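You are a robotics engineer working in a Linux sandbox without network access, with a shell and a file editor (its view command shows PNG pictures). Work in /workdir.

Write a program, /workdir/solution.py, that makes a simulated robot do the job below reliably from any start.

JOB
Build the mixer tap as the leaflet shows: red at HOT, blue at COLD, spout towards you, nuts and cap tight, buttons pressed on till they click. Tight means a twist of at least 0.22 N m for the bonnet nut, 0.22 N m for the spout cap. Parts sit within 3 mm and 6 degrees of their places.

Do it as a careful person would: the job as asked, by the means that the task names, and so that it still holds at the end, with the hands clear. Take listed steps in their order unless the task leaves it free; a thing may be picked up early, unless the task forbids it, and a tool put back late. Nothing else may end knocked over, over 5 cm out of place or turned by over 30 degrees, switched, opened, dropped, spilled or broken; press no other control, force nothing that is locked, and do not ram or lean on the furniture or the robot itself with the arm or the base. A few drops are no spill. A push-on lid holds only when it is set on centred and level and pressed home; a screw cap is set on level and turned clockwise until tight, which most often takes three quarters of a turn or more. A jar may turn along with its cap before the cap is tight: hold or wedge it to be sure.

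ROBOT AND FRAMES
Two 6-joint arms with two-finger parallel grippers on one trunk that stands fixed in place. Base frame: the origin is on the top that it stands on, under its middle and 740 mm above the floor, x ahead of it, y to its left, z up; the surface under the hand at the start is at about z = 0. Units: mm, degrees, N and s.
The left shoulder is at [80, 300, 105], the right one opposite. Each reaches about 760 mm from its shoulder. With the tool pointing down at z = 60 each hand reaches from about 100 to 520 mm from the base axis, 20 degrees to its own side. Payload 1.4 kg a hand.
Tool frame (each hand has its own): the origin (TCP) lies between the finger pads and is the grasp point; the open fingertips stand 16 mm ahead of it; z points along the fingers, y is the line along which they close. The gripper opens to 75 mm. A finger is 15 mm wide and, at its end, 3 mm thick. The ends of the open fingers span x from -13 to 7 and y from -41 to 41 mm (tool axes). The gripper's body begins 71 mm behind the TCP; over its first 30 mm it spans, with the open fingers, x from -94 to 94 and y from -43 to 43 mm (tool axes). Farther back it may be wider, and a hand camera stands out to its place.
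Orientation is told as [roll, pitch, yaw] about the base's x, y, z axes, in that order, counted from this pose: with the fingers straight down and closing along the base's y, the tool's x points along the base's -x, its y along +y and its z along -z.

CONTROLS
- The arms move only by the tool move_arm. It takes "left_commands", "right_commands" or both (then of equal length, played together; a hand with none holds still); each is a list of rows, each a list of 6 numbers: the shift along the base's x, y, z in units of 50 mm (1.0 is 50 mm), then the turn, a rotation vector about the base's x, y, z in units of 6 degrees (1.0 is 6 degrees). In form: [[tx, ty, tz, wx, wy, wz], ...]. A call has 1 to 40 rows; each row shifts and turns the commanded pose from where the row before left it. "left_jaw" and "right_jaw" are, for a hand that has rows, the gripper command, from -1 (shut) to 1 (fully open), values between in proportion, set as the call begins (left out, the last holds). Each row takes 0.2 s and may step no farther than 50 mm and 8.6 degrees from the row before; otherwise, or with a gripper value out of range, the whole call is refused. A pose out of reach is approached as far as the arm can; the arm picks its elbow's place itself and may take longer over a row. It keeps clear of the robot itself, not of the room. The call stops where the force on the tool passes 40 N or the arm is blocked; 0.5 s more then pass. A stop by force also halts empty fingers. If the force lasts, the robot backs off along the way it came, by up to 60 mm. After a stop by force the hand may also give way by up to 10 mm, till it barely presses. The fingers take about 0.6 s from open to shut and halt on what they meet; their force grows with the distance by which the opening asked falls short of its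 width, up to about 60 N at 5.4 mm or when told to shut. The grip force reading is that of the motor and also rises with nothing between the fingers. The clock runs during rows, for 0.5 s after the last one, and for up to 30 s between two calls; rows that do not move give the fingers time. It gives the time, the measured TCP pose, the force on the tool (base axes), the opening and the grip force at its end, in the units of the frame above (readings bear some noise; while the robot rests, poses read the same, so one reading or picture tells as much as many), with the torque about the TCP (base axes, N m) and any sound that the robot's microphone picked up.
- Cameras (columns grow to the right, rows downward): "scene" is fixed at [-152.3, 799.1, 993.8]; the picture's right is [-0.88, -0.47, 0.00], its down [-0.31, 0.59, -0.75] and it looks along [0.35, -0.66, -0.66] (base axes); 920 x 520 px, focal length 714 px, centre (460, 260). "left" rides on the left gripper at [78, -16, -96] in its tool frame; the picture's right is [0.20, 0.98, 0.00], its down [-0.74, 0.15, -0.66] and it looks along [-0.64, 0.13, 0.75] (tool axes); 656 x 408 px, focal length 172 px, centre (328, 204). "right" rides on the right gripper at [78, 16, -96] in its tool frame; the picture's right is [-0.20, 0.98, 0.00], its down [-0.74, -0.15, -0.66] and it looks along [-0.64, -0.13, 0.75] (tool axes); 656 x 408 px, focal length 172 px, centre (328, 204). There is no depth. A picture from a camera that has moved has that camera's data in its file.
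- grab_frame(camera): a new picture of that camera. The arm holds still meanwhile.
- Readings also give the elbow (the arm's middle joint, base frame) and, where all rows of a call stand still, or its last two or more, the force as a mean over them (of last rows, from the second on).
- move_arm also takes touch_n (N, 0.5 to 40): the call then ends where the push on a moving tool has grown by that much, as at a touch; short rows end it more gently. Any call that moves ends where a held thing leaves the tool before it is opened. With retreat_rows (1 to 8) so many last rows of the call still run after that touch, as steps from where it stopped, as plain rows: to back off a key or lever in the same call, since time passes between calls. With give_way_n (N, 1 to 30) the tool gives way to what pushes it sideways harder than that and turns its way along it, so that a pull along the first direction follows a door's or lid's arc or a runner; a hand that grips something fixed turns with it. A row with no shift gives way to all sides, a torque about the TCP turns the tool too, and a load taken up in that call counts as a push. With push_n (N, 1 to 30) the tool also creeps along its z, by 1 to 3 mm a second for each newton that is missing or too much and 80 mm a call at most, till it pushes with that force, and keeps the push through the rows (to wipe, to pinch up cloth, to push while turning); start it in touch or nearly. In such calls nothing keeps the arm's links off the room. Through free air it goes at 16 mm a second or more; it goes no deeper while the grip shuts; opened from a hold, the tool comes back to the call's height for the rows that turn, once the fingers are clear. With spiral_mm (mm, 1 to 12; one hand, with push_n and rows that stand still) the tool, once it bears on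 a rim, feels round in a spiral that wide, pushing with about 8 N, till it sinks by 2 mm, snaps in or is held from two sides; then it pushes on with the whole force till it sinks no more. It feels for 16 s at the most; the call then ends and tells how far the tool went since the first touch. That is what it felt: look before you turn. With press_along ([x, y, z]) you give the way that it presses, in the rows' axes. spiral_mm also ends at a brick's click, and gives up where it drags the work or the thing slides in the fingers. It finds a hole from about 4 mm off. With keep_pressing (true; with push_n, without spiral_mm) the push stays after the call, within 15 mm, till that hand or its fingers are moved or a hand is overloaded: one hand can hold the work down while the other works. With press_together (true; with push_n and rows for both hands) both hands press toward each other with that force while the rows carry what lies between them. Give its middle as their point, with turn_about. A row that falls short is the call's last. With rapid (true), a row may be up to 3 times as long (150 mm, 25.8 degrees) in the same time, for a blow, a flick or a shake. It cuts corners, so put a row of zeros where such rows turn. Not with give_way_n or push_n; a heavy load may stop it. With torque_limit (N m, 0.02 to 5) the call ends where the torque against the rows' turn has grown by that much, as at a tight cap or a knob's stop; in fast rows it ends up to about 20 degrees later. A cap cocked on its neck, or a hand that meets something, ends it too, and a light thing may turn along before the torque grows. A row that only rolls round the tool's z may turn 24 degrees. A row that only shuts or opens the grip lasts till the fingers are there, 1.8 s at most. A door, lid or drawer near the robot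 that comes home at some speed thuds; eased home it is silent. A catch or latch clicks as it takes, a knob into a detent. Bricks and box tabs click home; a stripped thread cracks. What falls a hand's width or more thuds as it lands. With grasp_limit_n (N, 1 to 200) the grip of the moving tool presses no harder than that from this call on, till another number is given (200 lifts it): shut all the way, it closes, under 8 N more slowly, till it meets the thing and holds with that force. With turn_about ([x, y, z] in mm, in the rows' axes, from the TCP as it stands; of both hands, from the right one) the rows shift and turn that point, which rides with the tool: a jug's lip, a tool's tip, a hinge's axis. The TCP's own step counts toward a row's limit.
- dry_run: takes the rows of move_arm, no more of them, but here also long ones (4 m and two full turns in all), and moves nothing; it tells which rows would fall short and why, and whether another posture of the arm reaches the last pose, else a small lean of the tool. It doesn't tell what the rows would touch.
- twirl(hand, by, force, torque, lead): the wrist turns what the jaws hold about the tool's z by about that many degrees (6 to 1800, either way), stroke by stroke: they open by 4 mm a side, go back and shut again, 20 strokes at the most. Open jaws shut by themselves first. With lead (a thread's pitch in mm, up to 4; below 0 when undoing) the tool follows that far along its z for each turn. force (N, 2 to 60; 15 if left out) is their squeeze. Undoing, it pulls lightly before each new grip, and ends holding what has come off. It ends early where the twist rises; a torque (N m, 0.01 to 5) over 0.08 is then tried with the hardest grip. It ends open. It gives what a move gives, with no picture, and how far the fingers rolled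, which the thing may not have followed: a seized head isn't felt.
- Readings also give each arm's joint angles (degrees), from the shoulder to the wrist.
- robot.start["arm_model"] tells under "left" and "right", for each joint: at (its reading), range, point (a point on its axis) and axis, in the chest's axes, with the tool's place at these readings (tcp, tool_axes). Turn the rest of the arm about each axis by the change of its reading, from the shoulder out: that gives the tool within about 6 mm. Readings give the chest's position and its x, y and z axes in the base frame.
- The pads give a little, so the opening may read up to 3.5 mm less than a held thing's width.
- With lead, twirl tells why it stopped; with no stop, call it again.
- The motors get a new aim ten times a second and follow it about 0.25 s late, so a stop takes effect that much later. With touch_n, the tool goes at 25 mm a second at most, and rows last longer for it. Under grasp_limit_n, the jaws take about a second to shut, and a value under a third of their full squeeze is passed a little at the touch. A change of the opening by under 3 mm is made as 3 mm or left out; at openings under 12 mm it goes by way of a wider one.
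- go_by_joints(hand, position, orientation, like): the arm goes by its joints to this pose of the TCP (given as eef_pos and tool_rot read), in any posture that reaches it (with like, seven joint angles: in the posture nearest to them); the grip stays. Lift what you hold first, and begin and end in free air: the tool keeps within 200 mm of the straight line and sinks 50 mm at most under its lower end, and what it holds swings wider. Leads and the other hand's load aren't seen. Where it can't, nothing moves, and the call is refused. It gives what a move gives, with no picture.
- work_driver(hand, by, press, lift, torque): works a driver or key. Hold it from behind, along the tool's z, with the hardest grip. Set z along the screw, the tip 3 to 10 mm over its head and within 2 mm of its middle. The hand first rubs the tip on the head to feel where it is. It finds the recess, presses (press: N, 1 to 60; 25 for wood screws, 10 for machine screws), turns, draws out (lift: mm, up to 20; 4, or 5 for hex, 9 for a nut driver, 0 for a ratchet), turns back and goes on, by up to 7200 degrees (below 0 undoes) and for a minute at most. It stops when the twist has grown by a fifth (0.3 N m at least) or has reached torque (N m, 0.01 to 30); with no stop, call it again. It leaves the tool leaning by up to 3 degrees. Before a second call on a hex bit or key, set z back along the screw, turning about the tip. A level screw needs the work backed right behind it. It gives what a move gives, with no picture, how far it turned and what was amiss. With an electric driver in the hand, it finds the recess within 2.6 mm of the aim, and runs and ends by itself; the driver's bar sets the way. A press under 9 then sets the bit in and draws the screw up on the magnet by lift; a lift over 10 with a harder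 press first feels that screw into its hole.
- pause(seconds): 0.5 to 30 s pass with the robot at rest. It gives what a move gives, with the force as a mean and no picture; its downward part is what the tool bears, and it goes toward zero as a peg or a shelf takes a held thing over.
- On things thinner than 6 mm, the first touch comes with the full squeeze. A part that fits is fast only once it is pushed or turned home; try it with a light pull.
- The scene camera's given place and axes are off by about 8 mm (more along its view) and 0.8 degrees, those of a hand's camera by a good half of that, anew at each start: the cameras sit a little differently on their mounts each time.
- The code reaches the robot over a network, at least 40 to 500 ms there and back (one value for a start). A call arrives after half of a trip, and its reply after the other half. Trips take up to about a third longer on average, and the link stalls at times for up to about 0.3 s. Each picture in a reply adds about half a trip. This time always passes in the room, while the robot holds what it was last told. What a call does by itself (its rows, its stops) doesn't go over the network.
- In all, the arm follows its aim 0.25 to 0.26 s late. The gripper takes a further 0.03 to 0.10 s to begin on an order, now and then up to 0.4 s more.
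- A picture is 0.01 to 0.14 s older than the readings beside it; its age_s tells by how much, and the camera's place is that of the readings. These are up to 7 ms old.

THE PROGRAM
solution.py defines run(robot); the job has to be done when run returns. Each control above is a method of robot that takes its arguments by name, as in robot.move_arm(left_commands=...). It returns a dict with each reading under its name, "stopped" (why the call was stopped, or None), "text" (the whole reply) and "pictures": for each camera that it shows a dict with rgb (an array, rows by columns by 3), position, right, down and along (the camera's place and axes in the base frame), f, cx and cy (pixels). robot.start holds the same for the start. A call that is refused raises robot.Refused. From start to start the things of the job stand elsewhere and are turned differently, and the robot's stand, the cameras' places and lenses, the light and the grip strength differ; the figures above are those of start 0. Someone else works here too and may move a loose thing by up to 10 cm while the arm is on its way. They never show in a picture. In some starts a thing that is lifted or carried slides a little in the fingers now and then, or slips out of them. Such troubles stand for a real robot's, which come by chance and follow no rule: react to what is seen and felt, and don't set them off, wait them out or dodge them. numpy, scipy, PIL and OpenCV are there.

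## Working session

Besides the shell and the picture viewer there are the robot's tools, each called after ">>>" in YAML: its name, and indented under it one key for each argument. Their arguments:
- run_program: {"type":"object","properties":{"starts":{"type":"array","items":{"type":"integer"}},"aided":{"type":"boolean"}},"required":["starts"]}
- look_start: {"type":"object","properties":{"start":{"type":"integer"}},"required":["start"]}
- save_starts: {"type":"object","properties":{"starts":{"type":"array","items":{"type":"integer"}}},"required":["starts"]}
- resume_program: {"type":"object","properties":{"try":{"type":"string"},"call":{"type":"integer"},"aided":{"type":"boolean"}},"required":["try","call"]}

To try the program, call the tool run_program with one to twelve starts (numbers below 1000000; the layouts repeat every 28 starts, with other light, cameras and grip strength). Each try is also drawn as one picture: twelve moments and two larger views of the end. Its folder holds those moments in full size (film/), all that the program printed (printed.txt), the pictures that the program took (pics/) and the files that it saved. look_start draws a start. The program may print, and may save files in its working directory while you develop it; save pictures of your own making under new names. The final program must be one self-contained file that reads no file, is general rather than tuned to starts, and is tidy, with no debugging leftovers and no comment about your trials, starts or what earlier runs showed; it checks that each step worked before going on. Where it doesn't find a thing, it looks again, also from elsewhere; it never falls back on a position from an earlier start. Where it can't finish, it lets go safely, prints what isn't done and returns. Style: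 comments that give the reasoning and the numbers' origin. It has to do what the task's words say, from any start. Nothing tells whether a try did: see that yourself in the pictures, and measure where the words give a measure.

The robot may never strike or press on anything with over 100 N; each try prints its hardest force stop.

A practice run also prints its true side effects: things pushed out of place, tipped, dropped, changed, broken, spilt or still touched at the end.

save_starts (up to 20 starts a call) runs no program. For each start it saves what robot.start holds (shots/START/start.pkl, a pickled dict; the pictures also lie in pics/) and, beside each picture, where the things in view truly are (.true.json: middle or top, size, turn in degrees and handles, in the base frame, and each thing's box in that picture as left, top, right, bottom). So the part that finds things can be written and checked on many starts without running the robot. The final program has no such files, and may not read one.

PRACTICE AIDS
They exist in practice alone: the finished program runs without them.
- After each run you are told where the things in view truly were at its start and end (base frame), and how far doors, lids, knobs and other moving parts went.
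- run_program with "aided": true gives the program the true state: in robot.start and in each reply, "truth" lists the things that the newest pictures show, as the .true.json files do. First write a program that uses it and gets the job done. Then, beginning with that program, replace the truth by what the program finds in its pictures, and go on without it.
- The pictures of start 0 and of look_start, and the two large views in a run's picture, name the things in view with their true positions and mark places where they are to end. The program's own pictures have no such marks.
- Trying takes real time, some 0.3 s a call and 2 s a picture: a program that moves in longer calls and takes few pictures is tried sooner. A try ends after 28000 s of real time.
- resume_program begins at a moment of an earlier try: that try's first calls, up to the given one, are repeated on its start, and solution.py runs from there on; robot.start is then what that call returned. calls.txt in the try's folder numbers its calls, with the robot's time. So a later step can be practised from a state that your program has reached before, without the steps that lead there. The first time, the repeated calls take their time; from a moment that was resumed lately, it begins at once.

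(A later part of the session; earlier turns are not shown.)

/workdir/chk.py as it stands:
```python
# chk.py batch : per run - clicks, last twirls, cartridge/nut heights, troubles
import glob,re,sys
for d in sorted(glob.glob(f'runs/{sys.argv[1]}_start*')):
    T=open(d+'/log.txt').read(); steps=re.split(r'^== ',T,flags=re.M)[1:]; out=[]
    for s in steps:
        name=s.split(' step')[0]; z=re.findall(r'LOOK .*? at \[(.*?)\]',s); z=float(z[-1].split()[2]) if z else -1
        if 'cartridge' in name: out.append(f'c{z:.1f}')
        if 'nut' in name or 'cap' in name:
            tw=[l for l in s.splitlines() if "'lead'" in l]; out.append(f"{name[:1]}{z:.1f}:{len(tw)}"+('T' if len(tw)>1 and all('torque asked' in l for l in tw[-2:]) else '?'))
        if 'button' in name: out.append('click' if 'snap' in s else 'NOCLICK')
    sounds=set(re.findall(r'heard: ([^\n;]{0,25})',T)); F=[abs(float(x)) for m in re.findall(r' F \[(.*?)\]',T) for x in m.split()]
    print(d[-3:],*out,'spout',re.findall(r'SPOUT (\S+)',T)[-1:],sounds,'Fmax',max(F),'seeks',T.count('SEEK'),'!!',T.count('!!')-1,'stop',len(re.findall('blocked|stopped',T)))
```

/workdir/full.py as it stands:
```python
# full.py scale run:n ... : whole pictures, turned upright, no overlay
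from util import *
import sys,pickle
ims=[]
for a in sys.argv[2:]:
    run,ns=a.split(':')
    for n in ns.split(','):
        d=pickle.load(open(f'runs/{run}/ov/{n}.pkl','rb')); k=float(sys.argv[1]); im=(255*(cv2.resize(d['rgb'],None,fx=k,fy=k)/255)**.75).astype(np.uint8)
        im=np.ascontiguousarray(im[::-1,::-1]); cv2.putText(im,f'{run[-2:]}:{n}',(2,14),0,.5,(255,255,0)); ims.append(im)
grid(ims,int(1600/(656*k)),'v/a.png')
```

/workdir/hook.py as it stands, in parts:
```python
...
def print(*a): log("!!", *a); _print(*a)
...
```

```bash
cd /workdir && cat src/35_find.py; cat hook.py; cat lg.sh
```

```text
# ---------------------------------------------------------------------------- finding

# The part of the table that the arms reach, as a grid of cells.
CELL, CORNER = 2.0, np.array([40.0, -580.0])
XS, YS = np.arange(CORNER[0], 720, CELL), np.arange(CORNER[1], 440, CELL)
GRID = np.stack(np.meshgrid(XS, YS, indexing="ij"), -1)

# Middle and half width of each colour, as logarithms of brightness, red/green and blue/green,
# all counted from those of the table's wood: that takes out the light and the camera's cast.
COLOURS = {
    "wood": ((-0.2, 0, 0), (0.8, 0.08, 0.15)),
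    "teak": ((-0.7, 0.12, 0.07), (0.3, 0.09, 0.15)),
    "dark": ((-0.8, -0.16, 0.3), (0.55, 0.12, 0.17)),
    "pale": ((0.3, -0.16, 0.28), (0.65, 0.1, 0.14)),
    "white": ((0.6, -0.16, 0.28), (0.4, 0.1, 0.14)),
    "brass": ((-0.3, 0.1, -0.95), (0.9, 0.25, 0.65)),
    "red": ((-0.6, 0.9, 0.1), (0.8, 0.55, 0.45)),
    "blue": ((-0.5, -0.55, 0.9), (0.8, 0.5, 0.45)),
}


# The headings to try for a thing that is round, that has two like ends, or neither.
ROUND, LONG, POINTED = (0,), tuple(range(0, 180, 4)), tuple(range(0, 360, 4))
YAWS = range(0, 360, 5)
OVER = turn([0, 180, 0])


def slants(*rings):
    """Rotations that tip a thing over by so many degrees, each towards so many sides."""
    return [turn(tip * side) for tip, count in rings for side in circle(1, 0, count=count)]


def tumbles(headings):
    """The attitudes to try for a thing that has fallen."""
    if headings == ROUND:
        return slants((0, 1), (20, 6), (40, 12), (65, 16), (90, 24), (120, 16), (150, 8), (180, 1))
    if headings == LONG:
        return [tip @ turn(angle * UP) for tip in slants((0, 1), (12, 8), (25, 12)) for angle in LONG[::2]]
    return [turn(angle * UP) @ turn([0, dip, 0]) @ turn([roll, 0, 0])
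            for angle in range(0, 360, 6) for roll in range(-150, 151, 30)
            for dip in -11 * np.cos(roll * RAD) + np.array([-21, -14, -7, 0, 7, 14])]


def at_height(xy, z):
    return np.concatenate([xy, np.full(xy.shape[:-1] + (1,), z)], -1)


class Search:
    """Looks for things in several pictures at once: first by colour, then by their edges."""

    def __init__(self, scene, views):
        self.scene, self.views, self.layers, self.maps = scene, views, {}, {}
        self.heed = {view: view.clear for view in views}  # the pixels whose colour counts
        self.novel = {}                                   # and those whose edges do
        for view in views:
            if view.tint is None:
                view.tint = self.tint(view).astype(np.float16)

    @staticmethod
    def tint(view):
        """A picture's colours, counted from the commonest warm colour on the table."""
        logs = np.log(cv2.GaussianBlur(view.rgb.astype(np.float32), (0, 0), 0.7) + 4)
        tint = cv2.transform(logs, np.array([[1 / 3] * 3, [1, -1, 0], [0, -1, 1]]))
        spots = at_height(GRID[40:230:5, 60:-90:5].reshape(-1, 2), 0)
        uv = view.project(spots[view.inside(spots)])[None]
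        seen = sample(tint, uv)[0][sample(view.clear, uv)[0] > 0] if uv.size else np.zeros((0, 3))
        seen = seen[seen[:, 2] < -0.28]
        if len(seen) < 30:
            return np.full_like(tint, 9)
        some = seen[::len(seen) // 200 + 1]
        crowd = np.exp(-(((some[:, None] - some) / (0.25, 0.04, 0.07)) ** 2).sum(2)).sum(1)
        alike = (np.abs(seen - some[crowd.argmax()]) < (0.4, 0.08, 0.15)).all(1)
        return tint - np.median(seen[alike], 0)

    def looks(self, colour, points):
        """For each picture: how much some points have the colour, and how well they are seen."""
        points = points.astype(np.float32)
        middle, width = np.array(COLOURS[colour], np.float32)
        for view in self.views:
            if (view, colour) not in self.maps:
                distance = (((view.tint - middle) / width) ** 2).sum(2)
                self.maps[view, colour] = (255 / (1 + distance ** 3)).astype(np.uint8)
            local = (points - view.eye.astype(np.float32)) @ view.axes.astype(np.float32)
            depth = np.maximum(local[..., 2:], 1)
            uv = local[..., :2] / depth * view.focal + view.centre
            yield (sample(self.maps[view, colour], uv) / np.float32(255),
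                   sample(self.heed[view], uv) * (250 ** 2 / (local * local).sum(2)) ** 1.5)

    def share(self, colour, points):
        """The same as a mean over the pictures, the nearer ones counting for more."""
        looks = list(self.looks(colour, points))
        return sum(a * b for a, b in looks) / (sum(b for _, b in looks) + 0.02)

    def layer(self, colour, z):
        key = colour, round(z / 2) * 2
        if key not in self.layers:
            self.layers[key] = self.share(colour, at_height(GRID, key[1]))
        return self.layers[key]

    def by_colour(self, shape, z, attitudes, area, count=8):
        """The likeliest poses of a shape with its origin at height z: (score, p, R)."""
        best, which = np.zeros(GRID.shape[:2], np.float32), np.zeros(GRID.shape[:2], int)
        for number, R in enumerate(attitudes):
            score = np.zeros_like(best)
            for colour, point, weight in shape.skin:
                x, y, up = R @ point
                move = np.array([[1, 0, -round(y / CELL)], [0, 1, -round(x / CELL)]], np.float32)
                score += weight * cv2.warpAffine(self.layer(colour, z + up), move, best.shape[::-1],
                                                 flags=cv2.INTER_NEAREST)
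            which[score > best] = number
            best = np.maximum(best, score)
        best = cv2.GaussianBlur(best, (0, 0), 0.7) * area
        peaks = np.argwhere((best == cv2.dilate(best, np.ones((11, 11)))) & (best > 0.08))
        peaks = sorted(map(tuple, peaks), key=lambda cell: -best[cell])[:count]
        return [(best[cell], np.r_[GRID[cell], z], attitudes[which[cell]]) for cell in peaks]

    def by_edges(self, shape, p, R, turns):
        """The pose near by at which the shape's edges are met best: (score, p, R)."""
        others = [t for t in self.scene.known() if t.hand is None] + [Thing("guess", shape, p, R)]
        sights = []
        for view in sorted(self.views, key=lambda view: np.linalg.norm(view.eye - p))[:7]:
            marks = shape.edges((view.eye - p) @ R)
            points = marks[:, :3] @ R.T + p
            shown = ~self.scene.hidden(points, view, others)
            shown &= sample(view.clear, view.project(points)[None])[0] > 0
            if shown.sum() > 0.25 * len(marks):
                normals = view.normals(points[shown], marks[shown, 3:6] @ R.T)[1]
                weight = shown.mean() * (250 / np.linalg.norm(view.eye - p)) ** 2
                sights.append((view, points[shown] - p, normals, weight))
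        best = (0.0, p, 0.0)
        for step, count in ((1.5, 4), (0.5, 2)) if sights else ():
            steps = np.arange(-count, count + 1) * step
            places = best[1] + at_height(np.stack(np.meshgrid(steps, steps), -1).reshape(-1, 2), 0)
            for angle in best[2] + (steps / 2 if turns else np.zeros(1)):
                score = sum(weight * view.agreement(view.project(
                    places[:, None] + offsets @ turn(angle * UP).T), normals).mean(1)
                    for view, offsets, normals, weight in sights)
                score = score / (sum(sight[3] for sight in sights) + 0.1)
                if score.max() > best[0]:
                    best = (score.max(), places[score.argmax()], angle)
        return best[0], best[1], turn(best[2] * UP) @ R

    def candidates(self, shape, z, attitudes, area):
        """Poses that both colour and edges speak for, the best first: (colour, edges, p, R)."""
        found = [(colour, *self.by_edges(shape, p, R, len(attitudes) > 1))
                 for colour, p, R in self.by_colour(shape, z, attitudes, area)]
        return sorted(found, key=lambda guess: -guess[0] ** 0.5 * guess[1])

    def fallen(self, shape, attitudes, near, within, heights):
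        """The best pose for a shape that may lie anyhow on a relief: (share of edges met, p, R)."""
        known = relief([thing for thing in self.scene.known() if thing.hand is None])
        # The leaflet, down to its foot, and the walls: nothing rests on them.
        steep = (cv2.dilate(np.uint8(heights > np.maximum(known, 45)), disc(30)) > 0) & (heights > known)
        heights = heights * ~steep
        for view in self.views:
            self.heed[view] = view.clear * self.before_table(view, steep)
            self.novel[view] = self.heed[view] * self.unexplained(view)

        def best(guesses, count):
            nudged = [(colour, *self.nudge(Thing("guess", shape, p, R))) for colour, p, R in guesses]
            nudged = sorted(nudged, key=lambda guess: -guess[0] ** 0.3 * guess[1])[:count]
            found = [(colour, *self.refine(guess)) for colour, _, guess in nudged]
            return [(colour, score, p, R) for colour, score, p, R in found
                    if p[2] + shape.lowest(R) > -4 and gap(shape, p, R, heights) < 5]

        found = best(self.in_space(shape, attitudes, near, within, known + 999 * steep, heights), 30)
        for _ in range(2):  # the edges pull from a few pixels only, so try the best ones turned a little
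            found = sorted(found, key=lambda guess: -guess[0] ** 0.3 * guess[1])[:4]
            turns = [turn(angle * axis) for axis in np.eye(3) for angle in (-20, -10, -4, 4, 10, 20)]
            found += best([(colour, p + (R - R @ by) @ shape.middle, R @ by)
                           for colour, _, p, R in found for by in turns], 12)
        _, score, p, R = max(found, key=lambda guess: guess[0] ** 0.3 * guess[1], default=(0, 0, None, None))
        return self.either_end(shape, p, R, heights) if score > 0.4 and shape.round else (score, p, R)

    def either_end(self, shape, p, R, heights):
        """Fits a round shape both ways up and gives the better: (share of edges met, p, R).

        On the bare table it cannot stand tilted, and the wrong way up it would seem to float."""
        middle, half = p + shape.top / 2 * R[:, 2], shape.top / 2
        flat = (abs(R[2, 2]) > 0.8 and p[2] + shape.lowest(R) < 8
                and not under(heights, middle + circle(shape.cloud[:, 0].max() - 1, 0)).any())
        if flat:
            middle, R = np.r_[middle[:2], half], np.eye(3)
        guesses = [Thing("guess", shape, middle - half * axes[:, 2], axes) for axes in (R, R @ OVER)]
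        found = [self.refine(self.nudge(guess)[1] if flat else guess, tilts=not flat) for guess in guesses]
        floats = [flat * (p[2] + shape.lowest(R)) for _, p, R in found]
        best = np.argmax([fit[0] / (1 + (height / 6) ** 2) for fit, height in zip(found, floats)])
        return found[best][0], found[best][1] - floats[best] * UP, found[best][2]

    @staticmethod
    def before_table(view, steep):
        """Which pixels have the table for a background."""
        pixels = np.stack(np.meshgrid(*map(np.arange, view.clear.shape[::-1])), -1)
        rays = at_height(pixels - view.centre, view.focal) @ view.axes.T
        feet = view.eye - rays * view.eye[2] / np.minimum(rays[..., 2:], -1)
        return (rays[..., 2] < -1) & ~under(steep, feet)

    def unexplained(self, view):
        """Which pixels are not on an edge of a thing that is known."""
        novel = np.ones_like(view.clear)
        for thing, marks in self.scene.in_sight(view).items():
            if thing.hand is None:
                points, along = marks[:, :3] @ thing.R.T + thing.p, 2.5 * marks[:, 3:6] @ thing.R.T
                strokes = view.project(np.stack([points - along, points + along], 1))
                cv2.polylines(novel, list((strokes * 16).round().astype(np.int32)), False, 0, 2, shift=4)
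        return novel

    def in_space(self, shape, attitudes, near, within, taken, heights):
        """As by_colour, but at all heights above what is taken, resting on a relief: (score, p, R)."""
        step = np.clip(shape.size / 4, 2.5, 5)
        skin = [(colour, point - shape.middle, weight) for colour, point, weight in shape.flesh]
        pad = int(max(np.linalg.norm(point) for _, point, _ in skin) / step) + 2
        low = np.r_[np.maximum(near[:2] - within, (60, -480)), 0]
        high = np.r_[np.minimum(near[:2] + within, (650, 400)), 135]
        ranges = [a + step * np.arange(-pad, (b - a) // step + pad) for a, b in zip(low, high)]
        cells = np.stack(np.meshgrid(*ranges, indexing="ij"), -1)
        free = cells[..., 2] > under(taken, cells[:, :, :1]) - 2
        space = {colour: np.array([self.share(colour, slab) for slab in cells]) * free
                 for colour in {colour for colour, _, _ in skin}}
        inner = (slice(pad, -pad),) * 3
        cells, found = cells[inner], []
        borne = under(cv2.dilate(heights, disc(min(shape.size, 60))), cells[:, :, :1])
        for R in attitudes:
            score = np.zeros(cells.shape[:3], np.float32)
            for colour, point, weight in skin:
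                first = pad + (R @ point / step).round().astype(int)
                score += np.float32(weight) * space[colour][tuple(map(slice, first, first + score.shape))]
            drop = R[2] @ shape.middle - shape.lowest(R)
            score *= (cells[..., 2] > drop - step) & (cells[..., 2] < borne + drop + step)
            for _ in range(6):
                cell = np.unravel_index(score.argmax(), score.shape)
                found.append((score[cell], cells[cell] - R @ shape.middle, R))
                score[tuple(slice(max(0, k - 5), k + 6) for k in cell)] = 0
        found = [guess for guess in found if guess[0] > 0.1 and gap(shape, *guess[1:], heights) < 12]
        return sorted(found, key=lambda guess: -guess[0])[:500]

    def sight(self, guess):
        """The edge samples of a guess that the four nearest pictures should show."""
        others = [thing for thing in self.scene.known() if thing.hand is None] + [guess]
        middle, sight = guess.middle(), {}
        for view in sorted(self.views, key=lambda view: (not view.inside(middle),
                                                         np.linalg.norm(view.eye - middle)))[:4]:
            marks = guess.shape.edges((view.eye - guess.p) @ guess.R)
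            points = marks[:, :3] @ guess.R.T + guess.p
            shown = ~self.scene.hidden(points, view, others)
            shown &= sample(view.clear, view.project(points)[None])[0] > 0
            if shown.sum() > 6:
                sight[view] = marks[shown]
        return sight

    def nudge(self, guess):
        """Shifts a guess by up to 10 mm to where it meets most edges that are unexplained."""
        steps = np.arange(-10, 10.1, 1.25)
        shifts = np.stack(np.meshgrid(steps, steps, steps), -1).reshape(-1, 3)
        score, count = np.zeros(len(shifts)), 0.3 * len(guess.shape.marks)
        for view, marks in self.sight(guess).items():
            points, uv, normals = Scene.drawn(guess, marks, view)
            moves = view.project(points.mean(0) + shifts) - view.project(points.mean(0))
            reach = min(int(np.abs(moves).max()) + 1, 25)
            uv = uv + np.stack(np.meshgrid(*[np.arange(-reach, reach + 1.0)] * 2), -1).reshape(-1, 1, 2)
            chart = (view.agreement(uv, normals) * sample(self.novel[view], uv)).sum(1)
            score += sample(chart.reshape(2 * reach + 1, -1), moves[None] + reach)[0]
            count += len(marks)
        score *= guess.p[2] + shifts[:, 2] + guess.shape.lowest(guess.R) > -3
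        guess.p = guess.p + shifts[score.argmax()]
        return score.max() / count, guess

    def refine(self, guess, tilts=True):
        """Slides and turns a guess on to the pictures' nearest edges: (share of edges met, p, R)."""
        shape = guess.shape
        stiffness = np.diag(np.r_[1, 1, 1, np.full(3, (shape.size * RAD) ** 2 if tilts else 1e9)])
        for reaches in ((4, 3, 3), (2.5, 2, 2, 1.5)):
            sight = self.sight(guess)
            for reach in reaches:
                middle, matrix, vector = guess.middle(), stiffness.copy(), np.zeros(6)
                for view, marks in sight.items():
                    points, uv, normals = Scene.drawn(guess, marks, view)
                    off, trust = view.nearest_edges(uv, normals, reach)
                    pulls = view.pulls(points, normals) @ free_twists(middle)
                    weight = trust / (1 + (off / (0.4 * reach)) ** 2)
                    matrix, vector = matrix + (pulls.T * weight) @ pulls, vector + (pulls.T * weight) @ off
                step = np.linalg.solve(matrix, vector)
                guess.R = turn(step[3:]) @ guess.R
                guess.p = middle + step[:3] - guess.R @ shape.middle
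        met, count = 0, 0.3 * len(shape.marks)
        for view, marks in self.sight(guess).items():
            novel = sample(self.novel[view], Scene.drawn(guess, marks, view)[1][None])[0] > 0
            met += novel.any() and novel.sum() * self.scene.support(guess, marks[novel], view)
            count += (novel.sum() + len(marks)) / 2
        return met / count, guess.p, guess.R


# ---- development hook (not part of the final program)
import pickle, time as _time, sys as _sys, traceback as _tb, os as _os, json as _json
F_LOG = open("log.txt", "w", buffering=1)
np.set_printoptions(suppress=True, precision=1, linewidth=200, legacy="1.25")
def log(*a): _print(*a, file=F_LOG)
_print = print
def print(*a): log("!!", *a); _print(*a)
DEV = dict(job=None, n=0, calls=0, part=None, t0=_time.time(), start=None)
_os.makedirs("ov", exist_ok=True)
def _who():
    f = _sys._getframe(2); names = []
    while f and len(names) < 2:
        if f.f_code.co_name not in ("send", "follow", "call", "_w", "go", "<lambda>", "watch", "_f", "confirm", "rise"): names.append(f.f_code.co_name)
        f = f.f_back
    return "/".join(names[::-1])
def _rel(p):
    j = DEV["job"]
    return (p - j.body.p) @ j.body.R if j and j.body.p is not None else p
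def _tilt(R): return np.array([R[0, 2], R[1, 2]]) / RAD
_call, _look, _plan, _init, _do, _run, _cand, _survey = Arm.call, Arm.look, Job.plan, Job.__init__, Job.do, run, Search.candidates, Job.survey
def call(self, control, **k):
    DEV["calls"] += 1
    r = _call(self, control, **k)
    extra = [l.split("; the commanded")[0].replace("the force on the tool changed by as much as was asked", "TOUCH") for l in r["text"].split("\n") if not l.startswith(("left_", "right_", "t:", "chest", "right joints", "left joints", "stops so far"))]
    o = {a: (round(b, 2) if isinstance(b, float) else b) for a, b in k.items() if "commands" not in a}
    log(f"  {r['t']:.0f} #{DEV['calls']} {self.name[0]} {_who()} {len(k.get(self.name + '_commands', []))}", o or "", "tcp", _rel(self.p), *([f"yaw {heading(self.R):.0f}"] if control == "twirl" else []), "F", self.force, f"w {self.opening} g {self.finger_force}", *(["foot", _rel(self.load.pose()[0])] if self.load else []), *[e[:330] for e in extra])
    return r
def look(self):
    DEV["calls"] += 1
    v = _look(self); DEV["n"] += 1; v.number = DEV["n"]; t = self.load or DEV["part"]
    weak = {x.name: round(x.support, 2) for x, m in v.sight.items() if x.support < .4 and len(m) > 20 and np.linalg.norm(x.pose()[0] - v.eye) < 300}
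    log(f"  LOOK {DEV['n']} {_who()}", *([t.name, "sup", t.support and round(t.support, 2), "at", _rel(t.pose()[0]), "tilt", _tilt(t.pose()[1]), "hd", round(heading(t.pose()[1]), 1), f"sw {t.swell * t.shape.size:.2f}"] + (["inhand", t.p, round(np.arctan2(t.R[0, 2], -t.R[2, 2]) / RAD, 1)] if t.hand else []) if t is not None and t.p is not None else []), weak or "")
    pickle.dump(dict(rgb=v.rgb, eye=v.eye, axes=v.axes, focal=v.focal, centre=v.centre, q=v.q, tool=(self.p, self.R), opening=v.opening, hand=self.name,
                     things=[(x.name, *x.pose(), x.hand is not None, v.sight.get(x), x.support, x.swell) for x in self.scene.known()]), open(f"ov/{DEV['n']}.pkl", "wb"))
    return v
def plan(self, arm, part, *a, **k):
    t = _time.time(); r = _plan(self, arm, part, *a, **k)
    log("  PLAN", arm.name, part.name, part.p, "->", a[1], r and f"cost {r.cost:.0f} tips {r.take.handle.tips} take {r.take.yaw} {r.take.lean} put {r.put.yaw} {r.put.lean} tilt {r.tilt:.0f}", f"{_time.time() - t:.1f}s"); return r
def cand(self, shape, z, *a):
    r = _cand(self, shape, z, *a)
    log("  CAND", [k for k, s in SHAPES.items() if s is shape], z, len(self.views), [(round(float(c[0]), 2), round(float(c[1]), 2), c[2][:2].round().tolist()) for c in r[:3]]); return r
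_build = Job.build
def build(self):
    try: return _build(self)
    except Exception: log(_tb.format_exc()); raise
Job.build = build
def init(self, robot):
    _init(self, robot); DEV["job"] = self; DEV["start"] = robot.start
_TK = ("p", "R", "swell", "loose", "firm", "last_place", "sought"); _AK = ("errors", "last_seen", "order", "in_step", "bias", "reply", "q", "read", "wall")
def _save(j, k):
    pickle.dump(dict(start=DEV["start"], cov=j.scene.cov, ground=j.ground, props=[(n, t.p, t.R) for t in j.scene.props for n in [next(a for a, b in PROPS.items() if b is t.shape)]], k=k, calls=DEV["calls"], things=[{a: getattr(t, a) for a in _TK} for t in j.scene.things],
                     arms=[{a: getattr(h, a) for a in _AK} for h in (j.right, j.left)]), open(f"state{k}.pkl", "wb"))
_take = Job.take
def take(self, arm, part, hold):
    DEV["width"] = hold.handle.width; return _take(self, arm, part, hold)
Job.take = take
def _restore(robot, path):
    s = pickle.load(open(path, "rb"))
    class R: start = s["start"]
    j = Job(R); j.steps = list(LEAFLET[s["k"]:]) if isinstance(s["k"], int) else j.steps; j.scene.cov, j.ground = s["cov"], s["ground"]; DEV["calls"] = s["calls"]
    for t, d in zip(j.scene.things, s["things"]): t.__dict__.update(d)
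    j.scene.props = [Thing('prop', PROPS[n], p, R) for n, p, R in s.get('props', [])]
    for h, d in zip((j.right, j.left), s["arms"]): h.__dict__.update(d); h.robot = robot; h.note(h.reply)
    return j, s["k"]
def _steps(j, a, b):
    for name, post, home in LEAFLET[a:b]: j.do(min((p for p in j.parts if p.name == name and p.loose), key=j.covered), post, home)
def do(self, part, post, home):
    k = LEAFLET.index((part.name, post, home)); _save(self, k)
    DEV["part"] = part; log(f"== {part.name} {post} step {k} call {DEV['calls']} real {_time.time() - DEV['t0']:.0f}s"); return _do(self, part, post, home)
_fallen, _travel, _seek = Search.fallen, Job.travel, Job.seek
def fallen(self, shape, attitudes, near, within, heights):
    j, part = DEV["job"], DEV["seeking"]
    DEV["seeks"] = DEV.get("seeks", 0) + 1; _save(j, f"_seek{DEV['seeks']}"); log("  SEEK", DEV["seeks"], part.name, near, within, [v.number for v in self.views])
    pickle.dump(dict(part=j.parts.index(part), near=near, within=within, views=[(v.number, np.packbits(v.clear > .5)) for v in self.views]), open(f"seek{DEV['seeks']}.pkl", "wb"))
    t = _time.time(); r = _fallen(self, shape, attitudes, near, within, heights)
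    log("  FALLEN", len(self.views), round(float(r[0]), 2), *([r[1], "axis", r[2][:, 2].round(2).tolist(), "hd", round(heading(upright(r[2])))] if r[1] is not None else []), f"{_time.time() - t:.0f}s"); return r
def seek(self, part):
    DEV["seeking"] = part; return _seek(self, part)
DROP = _json.load(open("/workdir/drop.json")) if _os.path.exists("/workdir/drop.json") else {}
_rng = np.random.default_rng(int(_os.getcwd().split("start")[-1]) if "start" in _os.getcwd() else 0)
def travel(self, arm, p, R, opening=None):
    part = arm.load
    if part and getattr(part, "drops", 0) < 1 and _rng.random() < DROP.get(part.name, DROP.get("all", 0)):
        part.drops = 1; self.park(self.left if arm is self.right else self.right)
        poses = arm.route(p, R, self.obstacles(), opening); k = max(1, int(len(poses) * _rng.uniform(.2, .85)))
        arm.go(poses[:k]); log("  DROP", part.name, part.pose()[0])
        arm.follow(poses[k:k + 2], opening=min(75, arm.gripped + 7))
        arm.load = None; part.lose(); arm.lose_step(); raise Trouble(f"the {part.name} was dropped on purpose")
    return _travel(self, arm, p, R, opening)
Search.fallen, Job.travel, Job.seek = fallen, travel, seek
_allowed = Arm.allowed
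def allowed(self, poses, skip=()):
    real = self.robot
    class Spy:
        Refused = real.Refused
        def dry_run(s, **k):
            DEV["dry"] = DEV.get("dry", 0) + 1; DEV["calls"] += 1; r = real.dry_run(**k)
            if "every row" not in r["text"]: log("  DRY", DEV["dry"], len(skip), poses[-1][0], r["text"][:260])
            return r
    self.robot = Spy()
    try: return _allowed(self, poses, skip)
    finally: self.robot = real
Arm.allowed = allowed
_sa = Job.spout_angle
def spout_angle(self):
    r = _sa(self); log("  SPOUT", round(r, 1)); return r
Job.spout_angle = spout_angle
Arm.call, Arm.look, Job.plan, Job.__init__, Job.do, Search.candidates = call, look, plan, init, do, cand
def _probe(j, part):
    arm = j.right; part.R = np.eye(3); hold = Hold(usual_handle(part), 45, 0); j.approach(arm, part, hold)
    g = Grasp(arm, part, part.p, part.R, hold, j.obstacles(part), 20); arm.settle(*g.pose(SCREWED[part.name]), within=0.8)
    arm.send([], rest=6, opening=0, grasp_limit_n=200); p, R = arm.order; h0 = heading(arm.R); out = []
    for k in range(1, 6):
        arm.send([(p, turn(-k * 0.75 * UP) @ R)], rest=3); out.append((round(heading(arm.R) - h0, 1), arm.reply["right_ft_torque"][2]))
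    log("PROBE", out); arm.send([], rest=5, opening=60); j.withdraw(arm, part); j.park(arm)
def run(robot):
    try:
        if "arm_model" in robot.start and robot.start.get("t", 0) < 1:
            _run(robot)
            if DROP.get("probe") and not DEV["job"].steps: _probe(DEV["job"], DEV["job"].parts[-1])
        else:
            c = _json.load(open("/workdir/resume.json")); j, k = _restore(robot, f"/workdir/runs/{c['run']}/state{c['k']}.pkl")
            exec(c.get('before', ''), globals(), dict(j=j))
            _steps(j, k, c.get('to', len(LEAFLET)))
            exec(c.get('after', ''), globals(), dict(j=j))
            j.finish() if 'to' not in c else j.park(j.right)
    except Exception: log(_tb.format_exc())
    j = DEV["job"]
    if j.ground is not None: cv2.imwrite("ground.png", np.clip(relief(j.standing(), j.ground) * 2, 0, 255).astype(np.uint8)[::-1, ::-1])
    log("END", f"real {_time.time() - DEV['t0']:.0f}s", [(t.name, _rel(t.pose()[0])) for t in j.parts if t.p is not None])
#!/bin/bash
# lg.sh run_dir step [width] : one step of the log
awk -v a="step $2 " 'f&&index($0,"== ")==1{exit} index($0,"== ")==1&&index($0,a){f=1} f' runs/$1/log.txt | sed -e "s/ (right hand)//; s/'//g; s/  */ /g; s/\[ /[/g; s/ \]/]/g" | cut -c1-${3:-190}
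```

```bash
cd /workdir && grep -H PROBE runs/024_*/log.txt | cut -c1-200; echo; python3 chk.py 024 2>&1 | cut -c1-220; echo; grep -n -A14 Traceback runs/024_start162/log.txt | head -50 | cut -c1-200
```

```text
runs/024_start143/log.txt:PROBE [(-0.0, 0.07), (-0.0, 0.09), (-0.3, 0.33), (-0.5, 0.4), (-0.7, 0.49)]
runs/024_start146/log.txt:PROBE [(-0.1, 0.07), (-0.2, 0.18), (-0.3, 0.3), (-0.7, 0.43), (-0.8, 0.34)]
runs/024_start158/log.txt:PROBE [(-0.1, 0.07), (-0.2, 0.18), (-0.4, 0.28), (-0.6, 0.31), (-0.8, 0.43)]
runs/024_start159/log.txt:PROBE [(-0.1, 0.08), (-0.2, 0.15), (-0.4, 0.25), (-0.5, 0.3), (-0.7, 0.44)]
runs/024_start161/log.txt:PROBE [(-0.1, 0.13), (-0.2, 0.14), (-0.3, 0.18), (-0.5, 0.34), (-0.8, 0.46)]
runs/024_start163/log.txt:PROBE [(-0.1, 0.17), (-0.2, 0.23), (-0.4, 0.34), (-0.6, 0.35), (-1.2, 0.57)]
runs/024_start164/log.txt:PROBE [(-0.0, -0.02), (-0.3, 0.12), (-0.3, 0.17), (-0.4, 0.25), (-0.7, 0.44)]

143 c46.9 c46.9 b65.7:12T b65.5:12T click click s99.1:12T spout ['-0.6'] {'snap stopped in row 6 (ri'} Fmax 20.2 seeks 5 !! 4 stop 20
146 c47.9 c46.9 b65.5:12T b65.5:12T click click s98.6:12T spout ['-1.5'] {'snap stopped in row 5 (ri', 'snap stopped in row 6 (ri'} Fmax 21.8 seeks 14 !! 16 stop 54
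158 c47.0 c47.9 b65.8:12T b65.8:13T click click s98.7:12T spout ['-1.0'] {'snap stopped in row 5 (ri', 'snap stopped in row 4 (ri', 'thud'} Fmax 20.5 seeks 33 !! 11 stop 24
159 c47.3 c47.1 b65.7:13T b65.5:12T click click s98.8:12T spout ['-0.9'] {'snap', 'snap stopped in row 5 (ri'} Fmax 20.2 seeks 3 !! 2 stop 23
160 c48.0 c47.1 b65.8:12T b65.6:12T click click spout [] {'snap', 'snap stopped in row 3 (ri', 'thud'} Fmax 19.6 seeks 24 !! 15 stop 20
161 c47.0 c46.7 b65.6:12T b65.6:14T click click s98.8:15T spout ['-1.3'] {'snap', 'snap stopped in row 3 (ri'} Fmax 21.6 seeks 6 !! 1 stop 28
162 spout [] set() Fmax 19.1 seeks 2 !! 94 stop 1
163 c47.0 c47.9 b65.7:12T b65.5:12T click click s98.8:12T spout ['-0.7'] {'snap stopped in row 5 (ri', 'snap stopped in row 6 (ri'} Fmax 22.6 seeks 16 !! 6 stop 22
164 c47.3 c47.3 b65.6:12T b65.4:12T click click s98.8:12T spout ['-1.2'] {'snap', 'snap stopped in row 5 (ri'} Fmax 20.0 seeks 9 !! 5 stop 24
165 c46.9 c47.2 b65.5:13T b65.6:12T click click spout [] {'snap stopped in row 5 (ri', 'snap stopped in row 6 (ri'} Fmax 20.3 seeks 24 !! 13 stop 22
167 spout [] {'thud, thud'} Fmax 2.9 seeks 5 !! 3 stop 1

2345:Traceback (most recent call last):
2346-  File "solution.py", line 2298, in build
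2347-    try: return _build(self)
2348-                ~~~~~~^^^^^^
2349-  File "solution.py", line 2221, in build
2350-    self.do(min((part for part in self.parts if part.name == name and part.loose), key=self.covered), post, home)
2351-    ~~~~~~~^^^^^^^^^^^^^^^^^^^^^^^^^^^^^^^^^^^^^^^^^^^^^^^^^^^^^^^^^^^^^^^^^^^^^^^^^^^^^^^^^^^^^^^^^^^^^^^^^^^^^^
2352-  File "solution.py", line 2323, in do
2353-    DEV["part"] = part; log(f"== {part.name} {post} step {k} call {DEV['calls']} real {_time.time() - DEV['t0']:.0f}s"); return _do(self, part, post, home)
2354-                                                                                                                                ~~~^^^^^^^^^^^^^^^^^^^^^^^^
2355-  File "solution.py", line 2200, in do
2356-    self.seek(other)
2357-    ~~~~~~~~~^^^^^^^
2358-  File "solution.py", line 2332, in seek
2359-    DEV["seeking"] = part; return _seek(self, part)
```

```bash
cd /workdir && grep -n -v settle runs/024_start162/log.txt | sed -e "s/ (right hand)//; s/'//g; s/  */ /g" | cut -c1-200 | sed -n '50,130p'
```

```text
50: CAND [hot button] 0 16 [(0.84, 0.74, [189.0, -170.0]), (0.25, 0.38, [171.0, 235.0]), (0.08, 0.33, [180.0, 236.0])]
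51: CAND [cold button] 0 16 [(0.86, 0.74, [254.0, -217.0]), (0.27, 0.45, [274.0, 221.0]), (0.16, 0.48, [275.0, 218.0])]
52: CAND [valve seat] 0 16 [(0.64, 0.73, [163.0, -108.0]), (0.58, 0.7, [230.0, -112.0]), (0.3, 0.31, [88.0, 206.0])]
53: CAND [valve seat] 0 16 [(0.58, 0.7, [230.0, -112.0]), (0.3, 0.31, [88.0, 206.0]), (0.23, 0.34, [85.0, -212.0])]
54:== base plate 0.0 step 0 call 34 real 49s
55: PLAN right base plate [327.1 109.6 13.8] -> [ 327. -193.5 34.5] cost 37 tips [-0. -0. -3.] take -90 15 put 90 15.0 tilt 0 1.1s
56: 58 #36 r travel/travel 23 {right_jaw: 1.0} tcp [ -5.9 302.7 37.9] F [ 1.4 2.4 -0.4] w 75.0 g 0.1
57: LOOK 17 take/approach base plate sup 0.81 at [ -2. 303.1 13.8] tilt [0. 0.] hd 91.0 sw 0.11 
58: 59 #38 r take/approach 3 tcp [ -4.9 303.2 29. ] F [1.8 2.9 1.2] w 75.0 g 0.0
59: LOOK 18 take/approach base plate sup 0.78 at [ -2. 303.1 13.8] tilt [0. 0.] hd 91.0 sw 0.12 
60: 62 #40 r take/take 5 {grasp_limit_n: 40, right_jaw: -1.0} tcp [ -4.6 303.1 29.3] F [2. 2.1 1.1] w 54.2 g 35.0
61: 63 #41 r take/take 4 tcp [ -4. 303.3 44.5] F [-1.3 -1.9 -1. ] w 54.2 g 35.0 foot [ -1.4 303.4 29.1]
62: LOOK 19 take/take base plate sup 0.75 at [ -1.6 303.5 29.9] tilt [-0.1 -0. ] hd 91.0 sw 0.09 inhand [ 1.7 -0.3 15.6] -15.1 
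63: 65 #43 r insert/travel 7 tcp [ -4.3 230.5 64.4] F [ 1.8 1.5 -0.6] w 54.2 g 34.6 foot [ -2. 231.1 49. ]
64: DROP base plate [326.6 37.5 49. ]
65: 67 #44 r insert/travel 4 {right_jaw: 0.63} tcp [ -2.6 185.9 105.4] F [ 0.2 0. -0.5] w 61.1 g 0.1 foot [ -0.5 187.2 90. ]
66:!! Trouble: the base plate was dropped on purpose.
67: 71 #45 r travel/travel 18 {right_jaw: 1.0} tcp [-15.9 170.4 153.4] F [-0.3 -1.2 -0.6] w 75.0 g 0.2
68: LOOK 20 <genexpr>/view_from 
69: 76 #47 r travel/travel 17 {right_jaw: 1.0} tcp [-12.9 172.8 150.2] F [-2. -2. -1.2] w 75.0 g 0.1
70: LOOK 21 <genexpr>/view_from 
71: 80 #49 r travel/travel 17 {right_jaw: 1.0} tcp [-12.3 173.3 149.3] F [1. 1.3 0.1] w 75.0 g 0.1
72: LOOK 22 <genexpr>/view_from 
73: SEEK 1 base plate [327.8 -6.4 90. ] 130 [20, 21, 22]
74: FALLEN 3 0.77 [326.3 36.8 14.8] axis [0.01, -0.03, 1.0] hd 111 32s
75: PLAN right base plate [326.5 36.9 14.7] -> [ 327. -193.5 34.5] None 0.1s
76: PLAN left base plate [326.5 36.9 14.7] -> [ 86. 104. 0.] None 0.1s
77: PLAN right base plate [326.5 36.9 14.7] -> [ 86. 104. 0.] None 0.1s
78: PLAN left base plate [326.5 36.9 14.7] -> [ 86. 104. 0.] cost 48 tips [ 0. 45. -3.] take -90 10 put 90 10.0 tilt 0 0.6s
79: PLAN right base plate [326.5 36.9 14.7] -> [ 86. 104. 0.] cost 47 tips [ 0. 45. -3.] take -90 10 put -90 10.0 tilt 0 0.4s
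80: 98 #51 r travel/travel 15 {right_jaw: 0.73} tcp [-43.6 213.3 43.3] F [0.4 0.5 1.3] w 64.8 g 0.0
81: LOOK 23 take/approach base plate sup 0.75 at [ -2.1 230.4 15. ] tilt [ 0.8 -1.5] hd 111.5 sw 0.07 
83: 100 #54 r take/approach 3 tcp [-44.7 213.3 36.6] F [ 0.6 -1. 0.3] w 64.8 g 0.1
84: LOOK 24 take/approach base plate sup 0.75 at [ -2.1 230.4 15. ] tilt [ 0.7 -1.2] hd 111.5 sw 0.07 
86: 104 #57 r take/take 5 {grasp_limit_n: 200, right_jaw: -1.0} tcp [-44.8 210.3 33.4] F [ 0.3 -1.7 2.2] w 54.2 g 53.8
87: 105 #58 r take/take 4 tcp [-45.1 209.7 45.5] F [ 0.6 1. -1.2] w 54.2 g 54.0 foot [ -1.6 227.5 27. ]
88: LOOK 25 take/take base plate sup 0.73 at [ -1.4 228.3 26.5] tilt [0.5 0.8] hd 113.2 sw 0.24 inhand [-43.9 0.6 25.9] -10.5 {deck cover: 0.38}
89: 109 #60 r travel/travel 17 tcp [-291.2 278.8 38.4] F [-0.5 -1.9 19.1] w 53.6 g 50.7 foot [-246.9 296.6 20.6]
90: LOOK 26 move_aside/set_down base plate sup 0.27 at [-246.4 297.7 22.8] tilt [4.1 0.9] hd 111.9 sw 0.08 inhand [-45.9 0.6 25.3] -14.2 {base plate: 0.27}
92:!! Trouble: the base plate slipped out of the fingers.
93: 112 #63 r do/recover 4 {right_jaw: -0.55} tcp [-291.9 277. 23.9] F [ 0. -0.7 -0.4] w 16.7 g 0.2
94: DRY 2 0 [ 230. -300. 160.] right hand would fall short: row 5, 6, 7, 8, 9, 10, 11, 12, 13, 14, 15, 16, 17, 18, 19, 20, 21 (row 5: the arm would meet the robots body; short by 10.0 mm and 1.0 degre
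95: DRY 3 0 [ 230. -300. 160.] right hand would fall short: row 7, 8, 9, 10, 11, 12, 13, 14, 15, 16, 17, 18, 19, 20, 21, 22, 23 (row 7: the arm would meet the robots body; short by 19.0 mm and 1.0 deg
96: DRY 4 0 [ 230. -300. 160.] right hand would fall short: row 7, 8, 9, 10, 11, 12, 13, 14, 15, 16, 17, 18, 19, 20, 21, 22, 23, 24, 25, 26, 27, 28, 29, 30, 31 (row 7: the arm would meet the robots bo
97: DRY 5 0 [ 230. -300. 160.] right hand would fall short: row 8, 9, 10, 11, 12, 13, 14, 15, 16, 17, 18, 19, 20, 21, 22, 23, 24, 25, 26, 27, 28, 29, 30, 31, 32, 33 (row 8: the arm would meet the robo
98: DRY 6 0 [ 230. -300. 160.] right hand would fall short: row 6, 7, 8, 9, 10, 11, 12, 13, 14, 15, 16, 17, 18, 19, 20, 21, 22, 23, 24, 25, 26, 27, 28, 29, 30, 31 (row 6: the arm would meet the robots
99: DRY 7 0 [ 230. -300. 160.] right hand would fall short: row 8, 9, 10, 11, 12, 13, 14, 15, 16, 17, 18, 19, 20, 21, 22, 23, 24, 25, 26, 27, 28, 29, 30, 31, 32, 33 (row 8: the arm would meet the robo
100: DRY 8 0 [ 230. -300. 160.] right hand would fall short: row 4, 5, 6, 7, 8, 9, 10, 11, 12, 13, 14, 15, 16, 17, 18, 19, 20, 21, 22 (row 4: the arm would meet the robots body; short by 15.0 mm and 0
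101: DRY 9 0 [ 230. -300. 160.] right hand would fall short: row 5, 6, 7, 8, 9, 10, 11, 12, 13, 14, 15, 16, 17, 18, 19, 20, 21, 22, 23 (row 5: the arm would meet the robots body; short by 21.0 mm and 
102: DRY 10 0 [ 230. -300. 160.] right hand would fall short: row 5, 6, 7, 8, 9, 10, 11, 12, 13, 14, 15, 16, 17, 18, 19, 20, 21, 22, 23, 24 (row 5: the arm would meet the robots body; short by 10.0 mm
103: DRY 11 0 [ 230. -300. 160.] right hand would fall short: row 7, 8, 9, 10, 11, 12, 13, 14, 15, 16, 17, 18, 19, 20, 21, 22, 23, 24, 25, 26 (row 7: the arm would meet the robots body; short by 18.0 
104: DRY 12 0 [ 230. -300. 160.] right hand would fall short: row 6, 7, 8, 9, 10, 11, 12, 13, 14, 15, 16, 17, 18, 19, 20, 21, 22, 23, 24, 25, 26, 27, 28, 29, 30, 31, 32, 33, 34, 35, 36 (row 6: the arm
105: DRY 13 0 [ 230. -300. 160.] right hand would fall short: row 8, 9, 10, 11, 12, 13, 14, 15, 16, 17, 18, 19, 20, 21, 22, 23, 24, 25, 26, 27, 28, 29, 30, 31, 32, 33, 34, 35, 36, 37, 38 (row 8: the a
106: DRY 14 0 [ 230. -300. 160.] right hand would fall short: row 6, 7, 8, 9, 10, 11, 12, 13, 14, 15, 16, 17, 18, 19, 20, 21, 22, 23, 24, 25, 26, 27, 28, 29, 30, 31, 32, 33, 34, 35, 36 (row 6: the arm
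107: DRY 15 0 [ 230. -300. 160.] right hand would fall short: row 8, 9, 10, 11, 12, 13, 14, 15, 16, 17, 18, 19, 20, 21, 22, 23, 24, 25, 26, 27, 28, 29, 30, 31, 32, 33, 34, 35, 36, 37, 38 (row 8: the a
108: DRY 16 0 [ 230. -300. 160.] right hand would fall short: row 4, 5, 6, 7, 8, 9, 10, 11, 12, 13, 14, 15, 16, 17, 18, 19, 20, 21, 22, 23, 24, 25, 26 (row 4: the arm would meet the robots body; short
109: DRY 17 0 [ 230. -300. 160.] right hand would fall short: row 5, 6, 7, 8, 9, 10, 11, 12, 13, 14, 15, 16, 17, 18, 19, 20, 21, 22, 23, 24, 25, 26, 27 (row 5: the arm would meet the robots body; shor
110: DRY 18 0 [ 230. -300. 160.] right hand would fall short: row 5, 6, 7, 8, 9, 10, 11, 12, 13, 14, 15, 16, 17, 18, 19, 20, 21, 22, 23, 24, 25, 26, 27 (row 5: the arm would meet the robots body; shor
111: DRY 19 0 [ 230. -300. 160.] right hand would fall short: row 7, 8, 9, 10, 11, 12, 13, 14, 15, 16, 17, 18, 19, 20, 21, 22, 23, 24, 25, 26, 27, 28, 29 (row 7: the arm would meet the robots body; sh
112: DRY 20 0 [ 230. -300. 160.] right hand would fall short: row 3, 4, 5, 6, 7, 8, 9, 10, 11, 12, 13, 14, 15, 16, 17, 18, 19, 20, 21 (row 3: the arm would meet the robots body; short by 6.0 mm and 0.
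113: DRY 21 0 [ 230. -300. 160.] right hand would fall short: row 4, 5, 6, 7, 8, 9, 10, 11, 12, 13, 14, 15, 16, 17, 18, 19, 20, 21, 22 (row 4: the arm would meet the robots body; short by 6.0 mm and 0
114: DRY 22 0 [ 230. -300. 160.] right hand would fall short: row 3, 4, 5, 6, 7, 8, 9, 10, 11, 12, 13, 14, 15, 16, 17, 18, 19, 20, 21 (row 3: the arm would meet the robots body; short by 12.0 mm and 0
115: DRY 23 0 [ 230. -300. 160.] right hand would fall short: row 4, 5, 6, 7, 8, 9, 10, 11, 12, 13, 14, 15, 16, 17, 18, 19, 20, 21, 22 (row 4: the arm would meet the robots body; short by 16.0 mm and 
116: DRY 24 0 [ 230. -300. 160.] right hand would fall short: row 4, 5, 6, 7, 8, 9, 10, 11, 12, 13, 14, 15, 16, 17, 18, 19, 20, 21, 22, 23, 24, 25, 26, 27, 28, 29, 30 (row 4: the arm would meet the ro
117: DRY 25 0 [ 230. -300. 160.] right hand would fall short: row 5, 6, 7, 8, 9, 10, 11, 12, 13, 14, 15, 16, 17, 18, 19, 20, 21, 22, 23, 24, 25, 26, 27, 28, 29, 30, 31 (row 5: the arm would meet the r
118:!! Leaving out a viewpoint: the right hand finds no way to [ 230. -300. 160.].
119: DRY 26 0 [ 230. -300. 160.] right hand would fall short: row 5, 6, 7, 8, 9, 10, 11, 12, 13, 14, 15, 16, 17, 18, 19, 20, 21 (row 5: the arm would meet the robots body; short by 10.0 mm and 1.0 deg
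120: DRY 27 0 [ 230. -300. 160.] right hand would fall short: row 7, 8, 9, 10, 11, 12, 13, 14, 15, 16, 17, 18, 19, 20, 21, 22, 23 (row 7: the arm would meet the robots body; short by 19.0 mm and 1.0 d
121: DRY 28 0 [ 230. -300. 160.] right hand would fall short: row 7, 8, 9, 10, 11, 12, 13, 14, 15, 16, 17, 18, 19, 20, 21, 22, 23, 24, 25, 26, 27, 28, 29, 30, 31 (row 7: the arm would meet the robots 
122: DRY 29 0 [ 230. -300. 160.] right hand would fall short: row 8, 9, 10, 11, 12, 13, 14, 15, 16, 17, 18, 19, 20, 21, 22, 23, 24, 25, 26, 27, 28, 29, 30, 31, 32, 33 (row 8: the arm would meet the ro
123: DRY 30 0 [ 230. -300. 160.] right hand would fall short: row 6, 7, 8, 9, 10, 11, 12, 13, 14, 15, 16, 17, 18, 19, 20, 21, 22, 23, 24, 25, 26, 27, 28, 29, 30, 31 (row 6: the arm would meet the robo
124: DRY 31 0 [ 230. -300. 160.] right hand would fall short: row 8, 9, 10, 11, 12, 13, 14, 15, 16, 17, 18, 19, 20, 21, 22, 23, 24, 25, 26, 27, 28, 29, 30, 31, 32, 33 (row 8: the arm would meet the ro
125: DRY 32 0 [ 230. -300. 160.] right hand would fall short: row 4, 5, 6, 7, 8, 9, 10, 11, 12, 13, 14, 15, 16, 17, 18, 19, 20, 21, 22 (row 4: the arm would meet the robots body; short by 15.0 mm and 
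126: DRY 33 0 [ 230. -300. 160.] right hand would fall short: row 5, 6, 7, 8, 9, 10, 11, 12, 13, 14, 15, 16, 17, 18, 19, 20, 21, 22, 23 (row 5: the arm would meet the robots body; short by 21.0 mm and
127: DRY 34 0 [ 230. -300. 160.] right hand would fall short: row 5, 6, 7, 8, 9, 10, 11, 12, 13, 14, 15, 16, 17, 18, 19, 20, 21, 22, 23, 24 (row 5: the arm would meet the robots body; short by 10.0 mm
128: DRY 35 0 [ 230. -300. 160.] right hand would fall short: row 7, 8, 9, 10, 11, 12, 13, 14, 15, 16, 17, 18, 19, 20, 21, 22, 23, 24, 25, 26 (row 7: the arm would meet the robots body; short by 18.0 
129: DRY 36 0 [ 230. -300. 160.] right hand would fall short: row 6, 7, 8, 9, 10, 11, 12, 13, 14, 15, 16, 17, 18, 19, 20, 21, 22, 23, 24, 25, 26, 27, 28, 29, 30, 31, 32, 33, 34, 35, 36 (row 6: the arm
130: DRY 37 0 [ 230. -300. 160.] right hand would fall short: row 8, 9, 10, 11, 12, 13, 14, 15, 16, 17, 18, 19, 20, 21, 22, 23, 24, 25, 26, 27, 28, 29, 30, 31, 32, 33, 34, 35, 36, 37, 38 (row 8: the a
131: DRY 38 0 [ 230. -300. 160.] right hand would fall short: row 6, 7, 8, 9, 10, 11, 12, 13, 14, 15, 16, 17, 18, 19, 20, 21, 22, 23, 24, 25, 26, 27, 28, 29, 30, 31, 32, 33, 34, 35, 36 (row 6: the arm
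132: DRY 39 0 [ 230. -300. 160.] right hand would fall short: row 8, 9, 10, 11, 12, 13, 14, 15, 16, 17, 18, 19, 20, 21, 22, 23, 24, 25, 26, 27, 28, 29, 30, 31, 32, 33, 34, 35, 36, 37, 38 (row 8: the a
133: DRY 40 0 [ 230. -300. 160.] right hand would fall short: row 4, 5, 6, 7, 8, 9, 10, 11, 12, 13, 14, 15, 16, 17, 18, 19, 20, 21, 22, 23, 24, 25, 26 (row 4: the arm would meet the robots body; short
```

```bash
cd /workdir && ls runs/024_start162 | head -30; ls runs/024_start162/film; python3 full.py 1 024_start162:26,25; cp v/a.png v/b.png; python3 - <<'E'
import cv2, numpy as np
g=cv2.imread('/workdir/runs/024_start162/ground.png'); print(g.shape)
cv2.imwrite('/workdir/v/g.png', cv2.resize(g,None,fx=2,fy=2,interpolation=cv2.INTER_NEAREST))
E
```

```text
calls.txt
film
film.png
ground.png
log.txt
ov
pics
printed.txt
seek1.pkl
seek2.pkl
solution.py
state0.pkl
state_seek1.pkl
state_seek2.pkl
00_0s.png
01_36s.png
02_80s.png
03_115s.png
04_157s.png
05_215s.png
06_293s.png
07_399s.png
08_544s.png
09_636s.png
10_742s.png
11_857s.png
(340, 510, 3)
```

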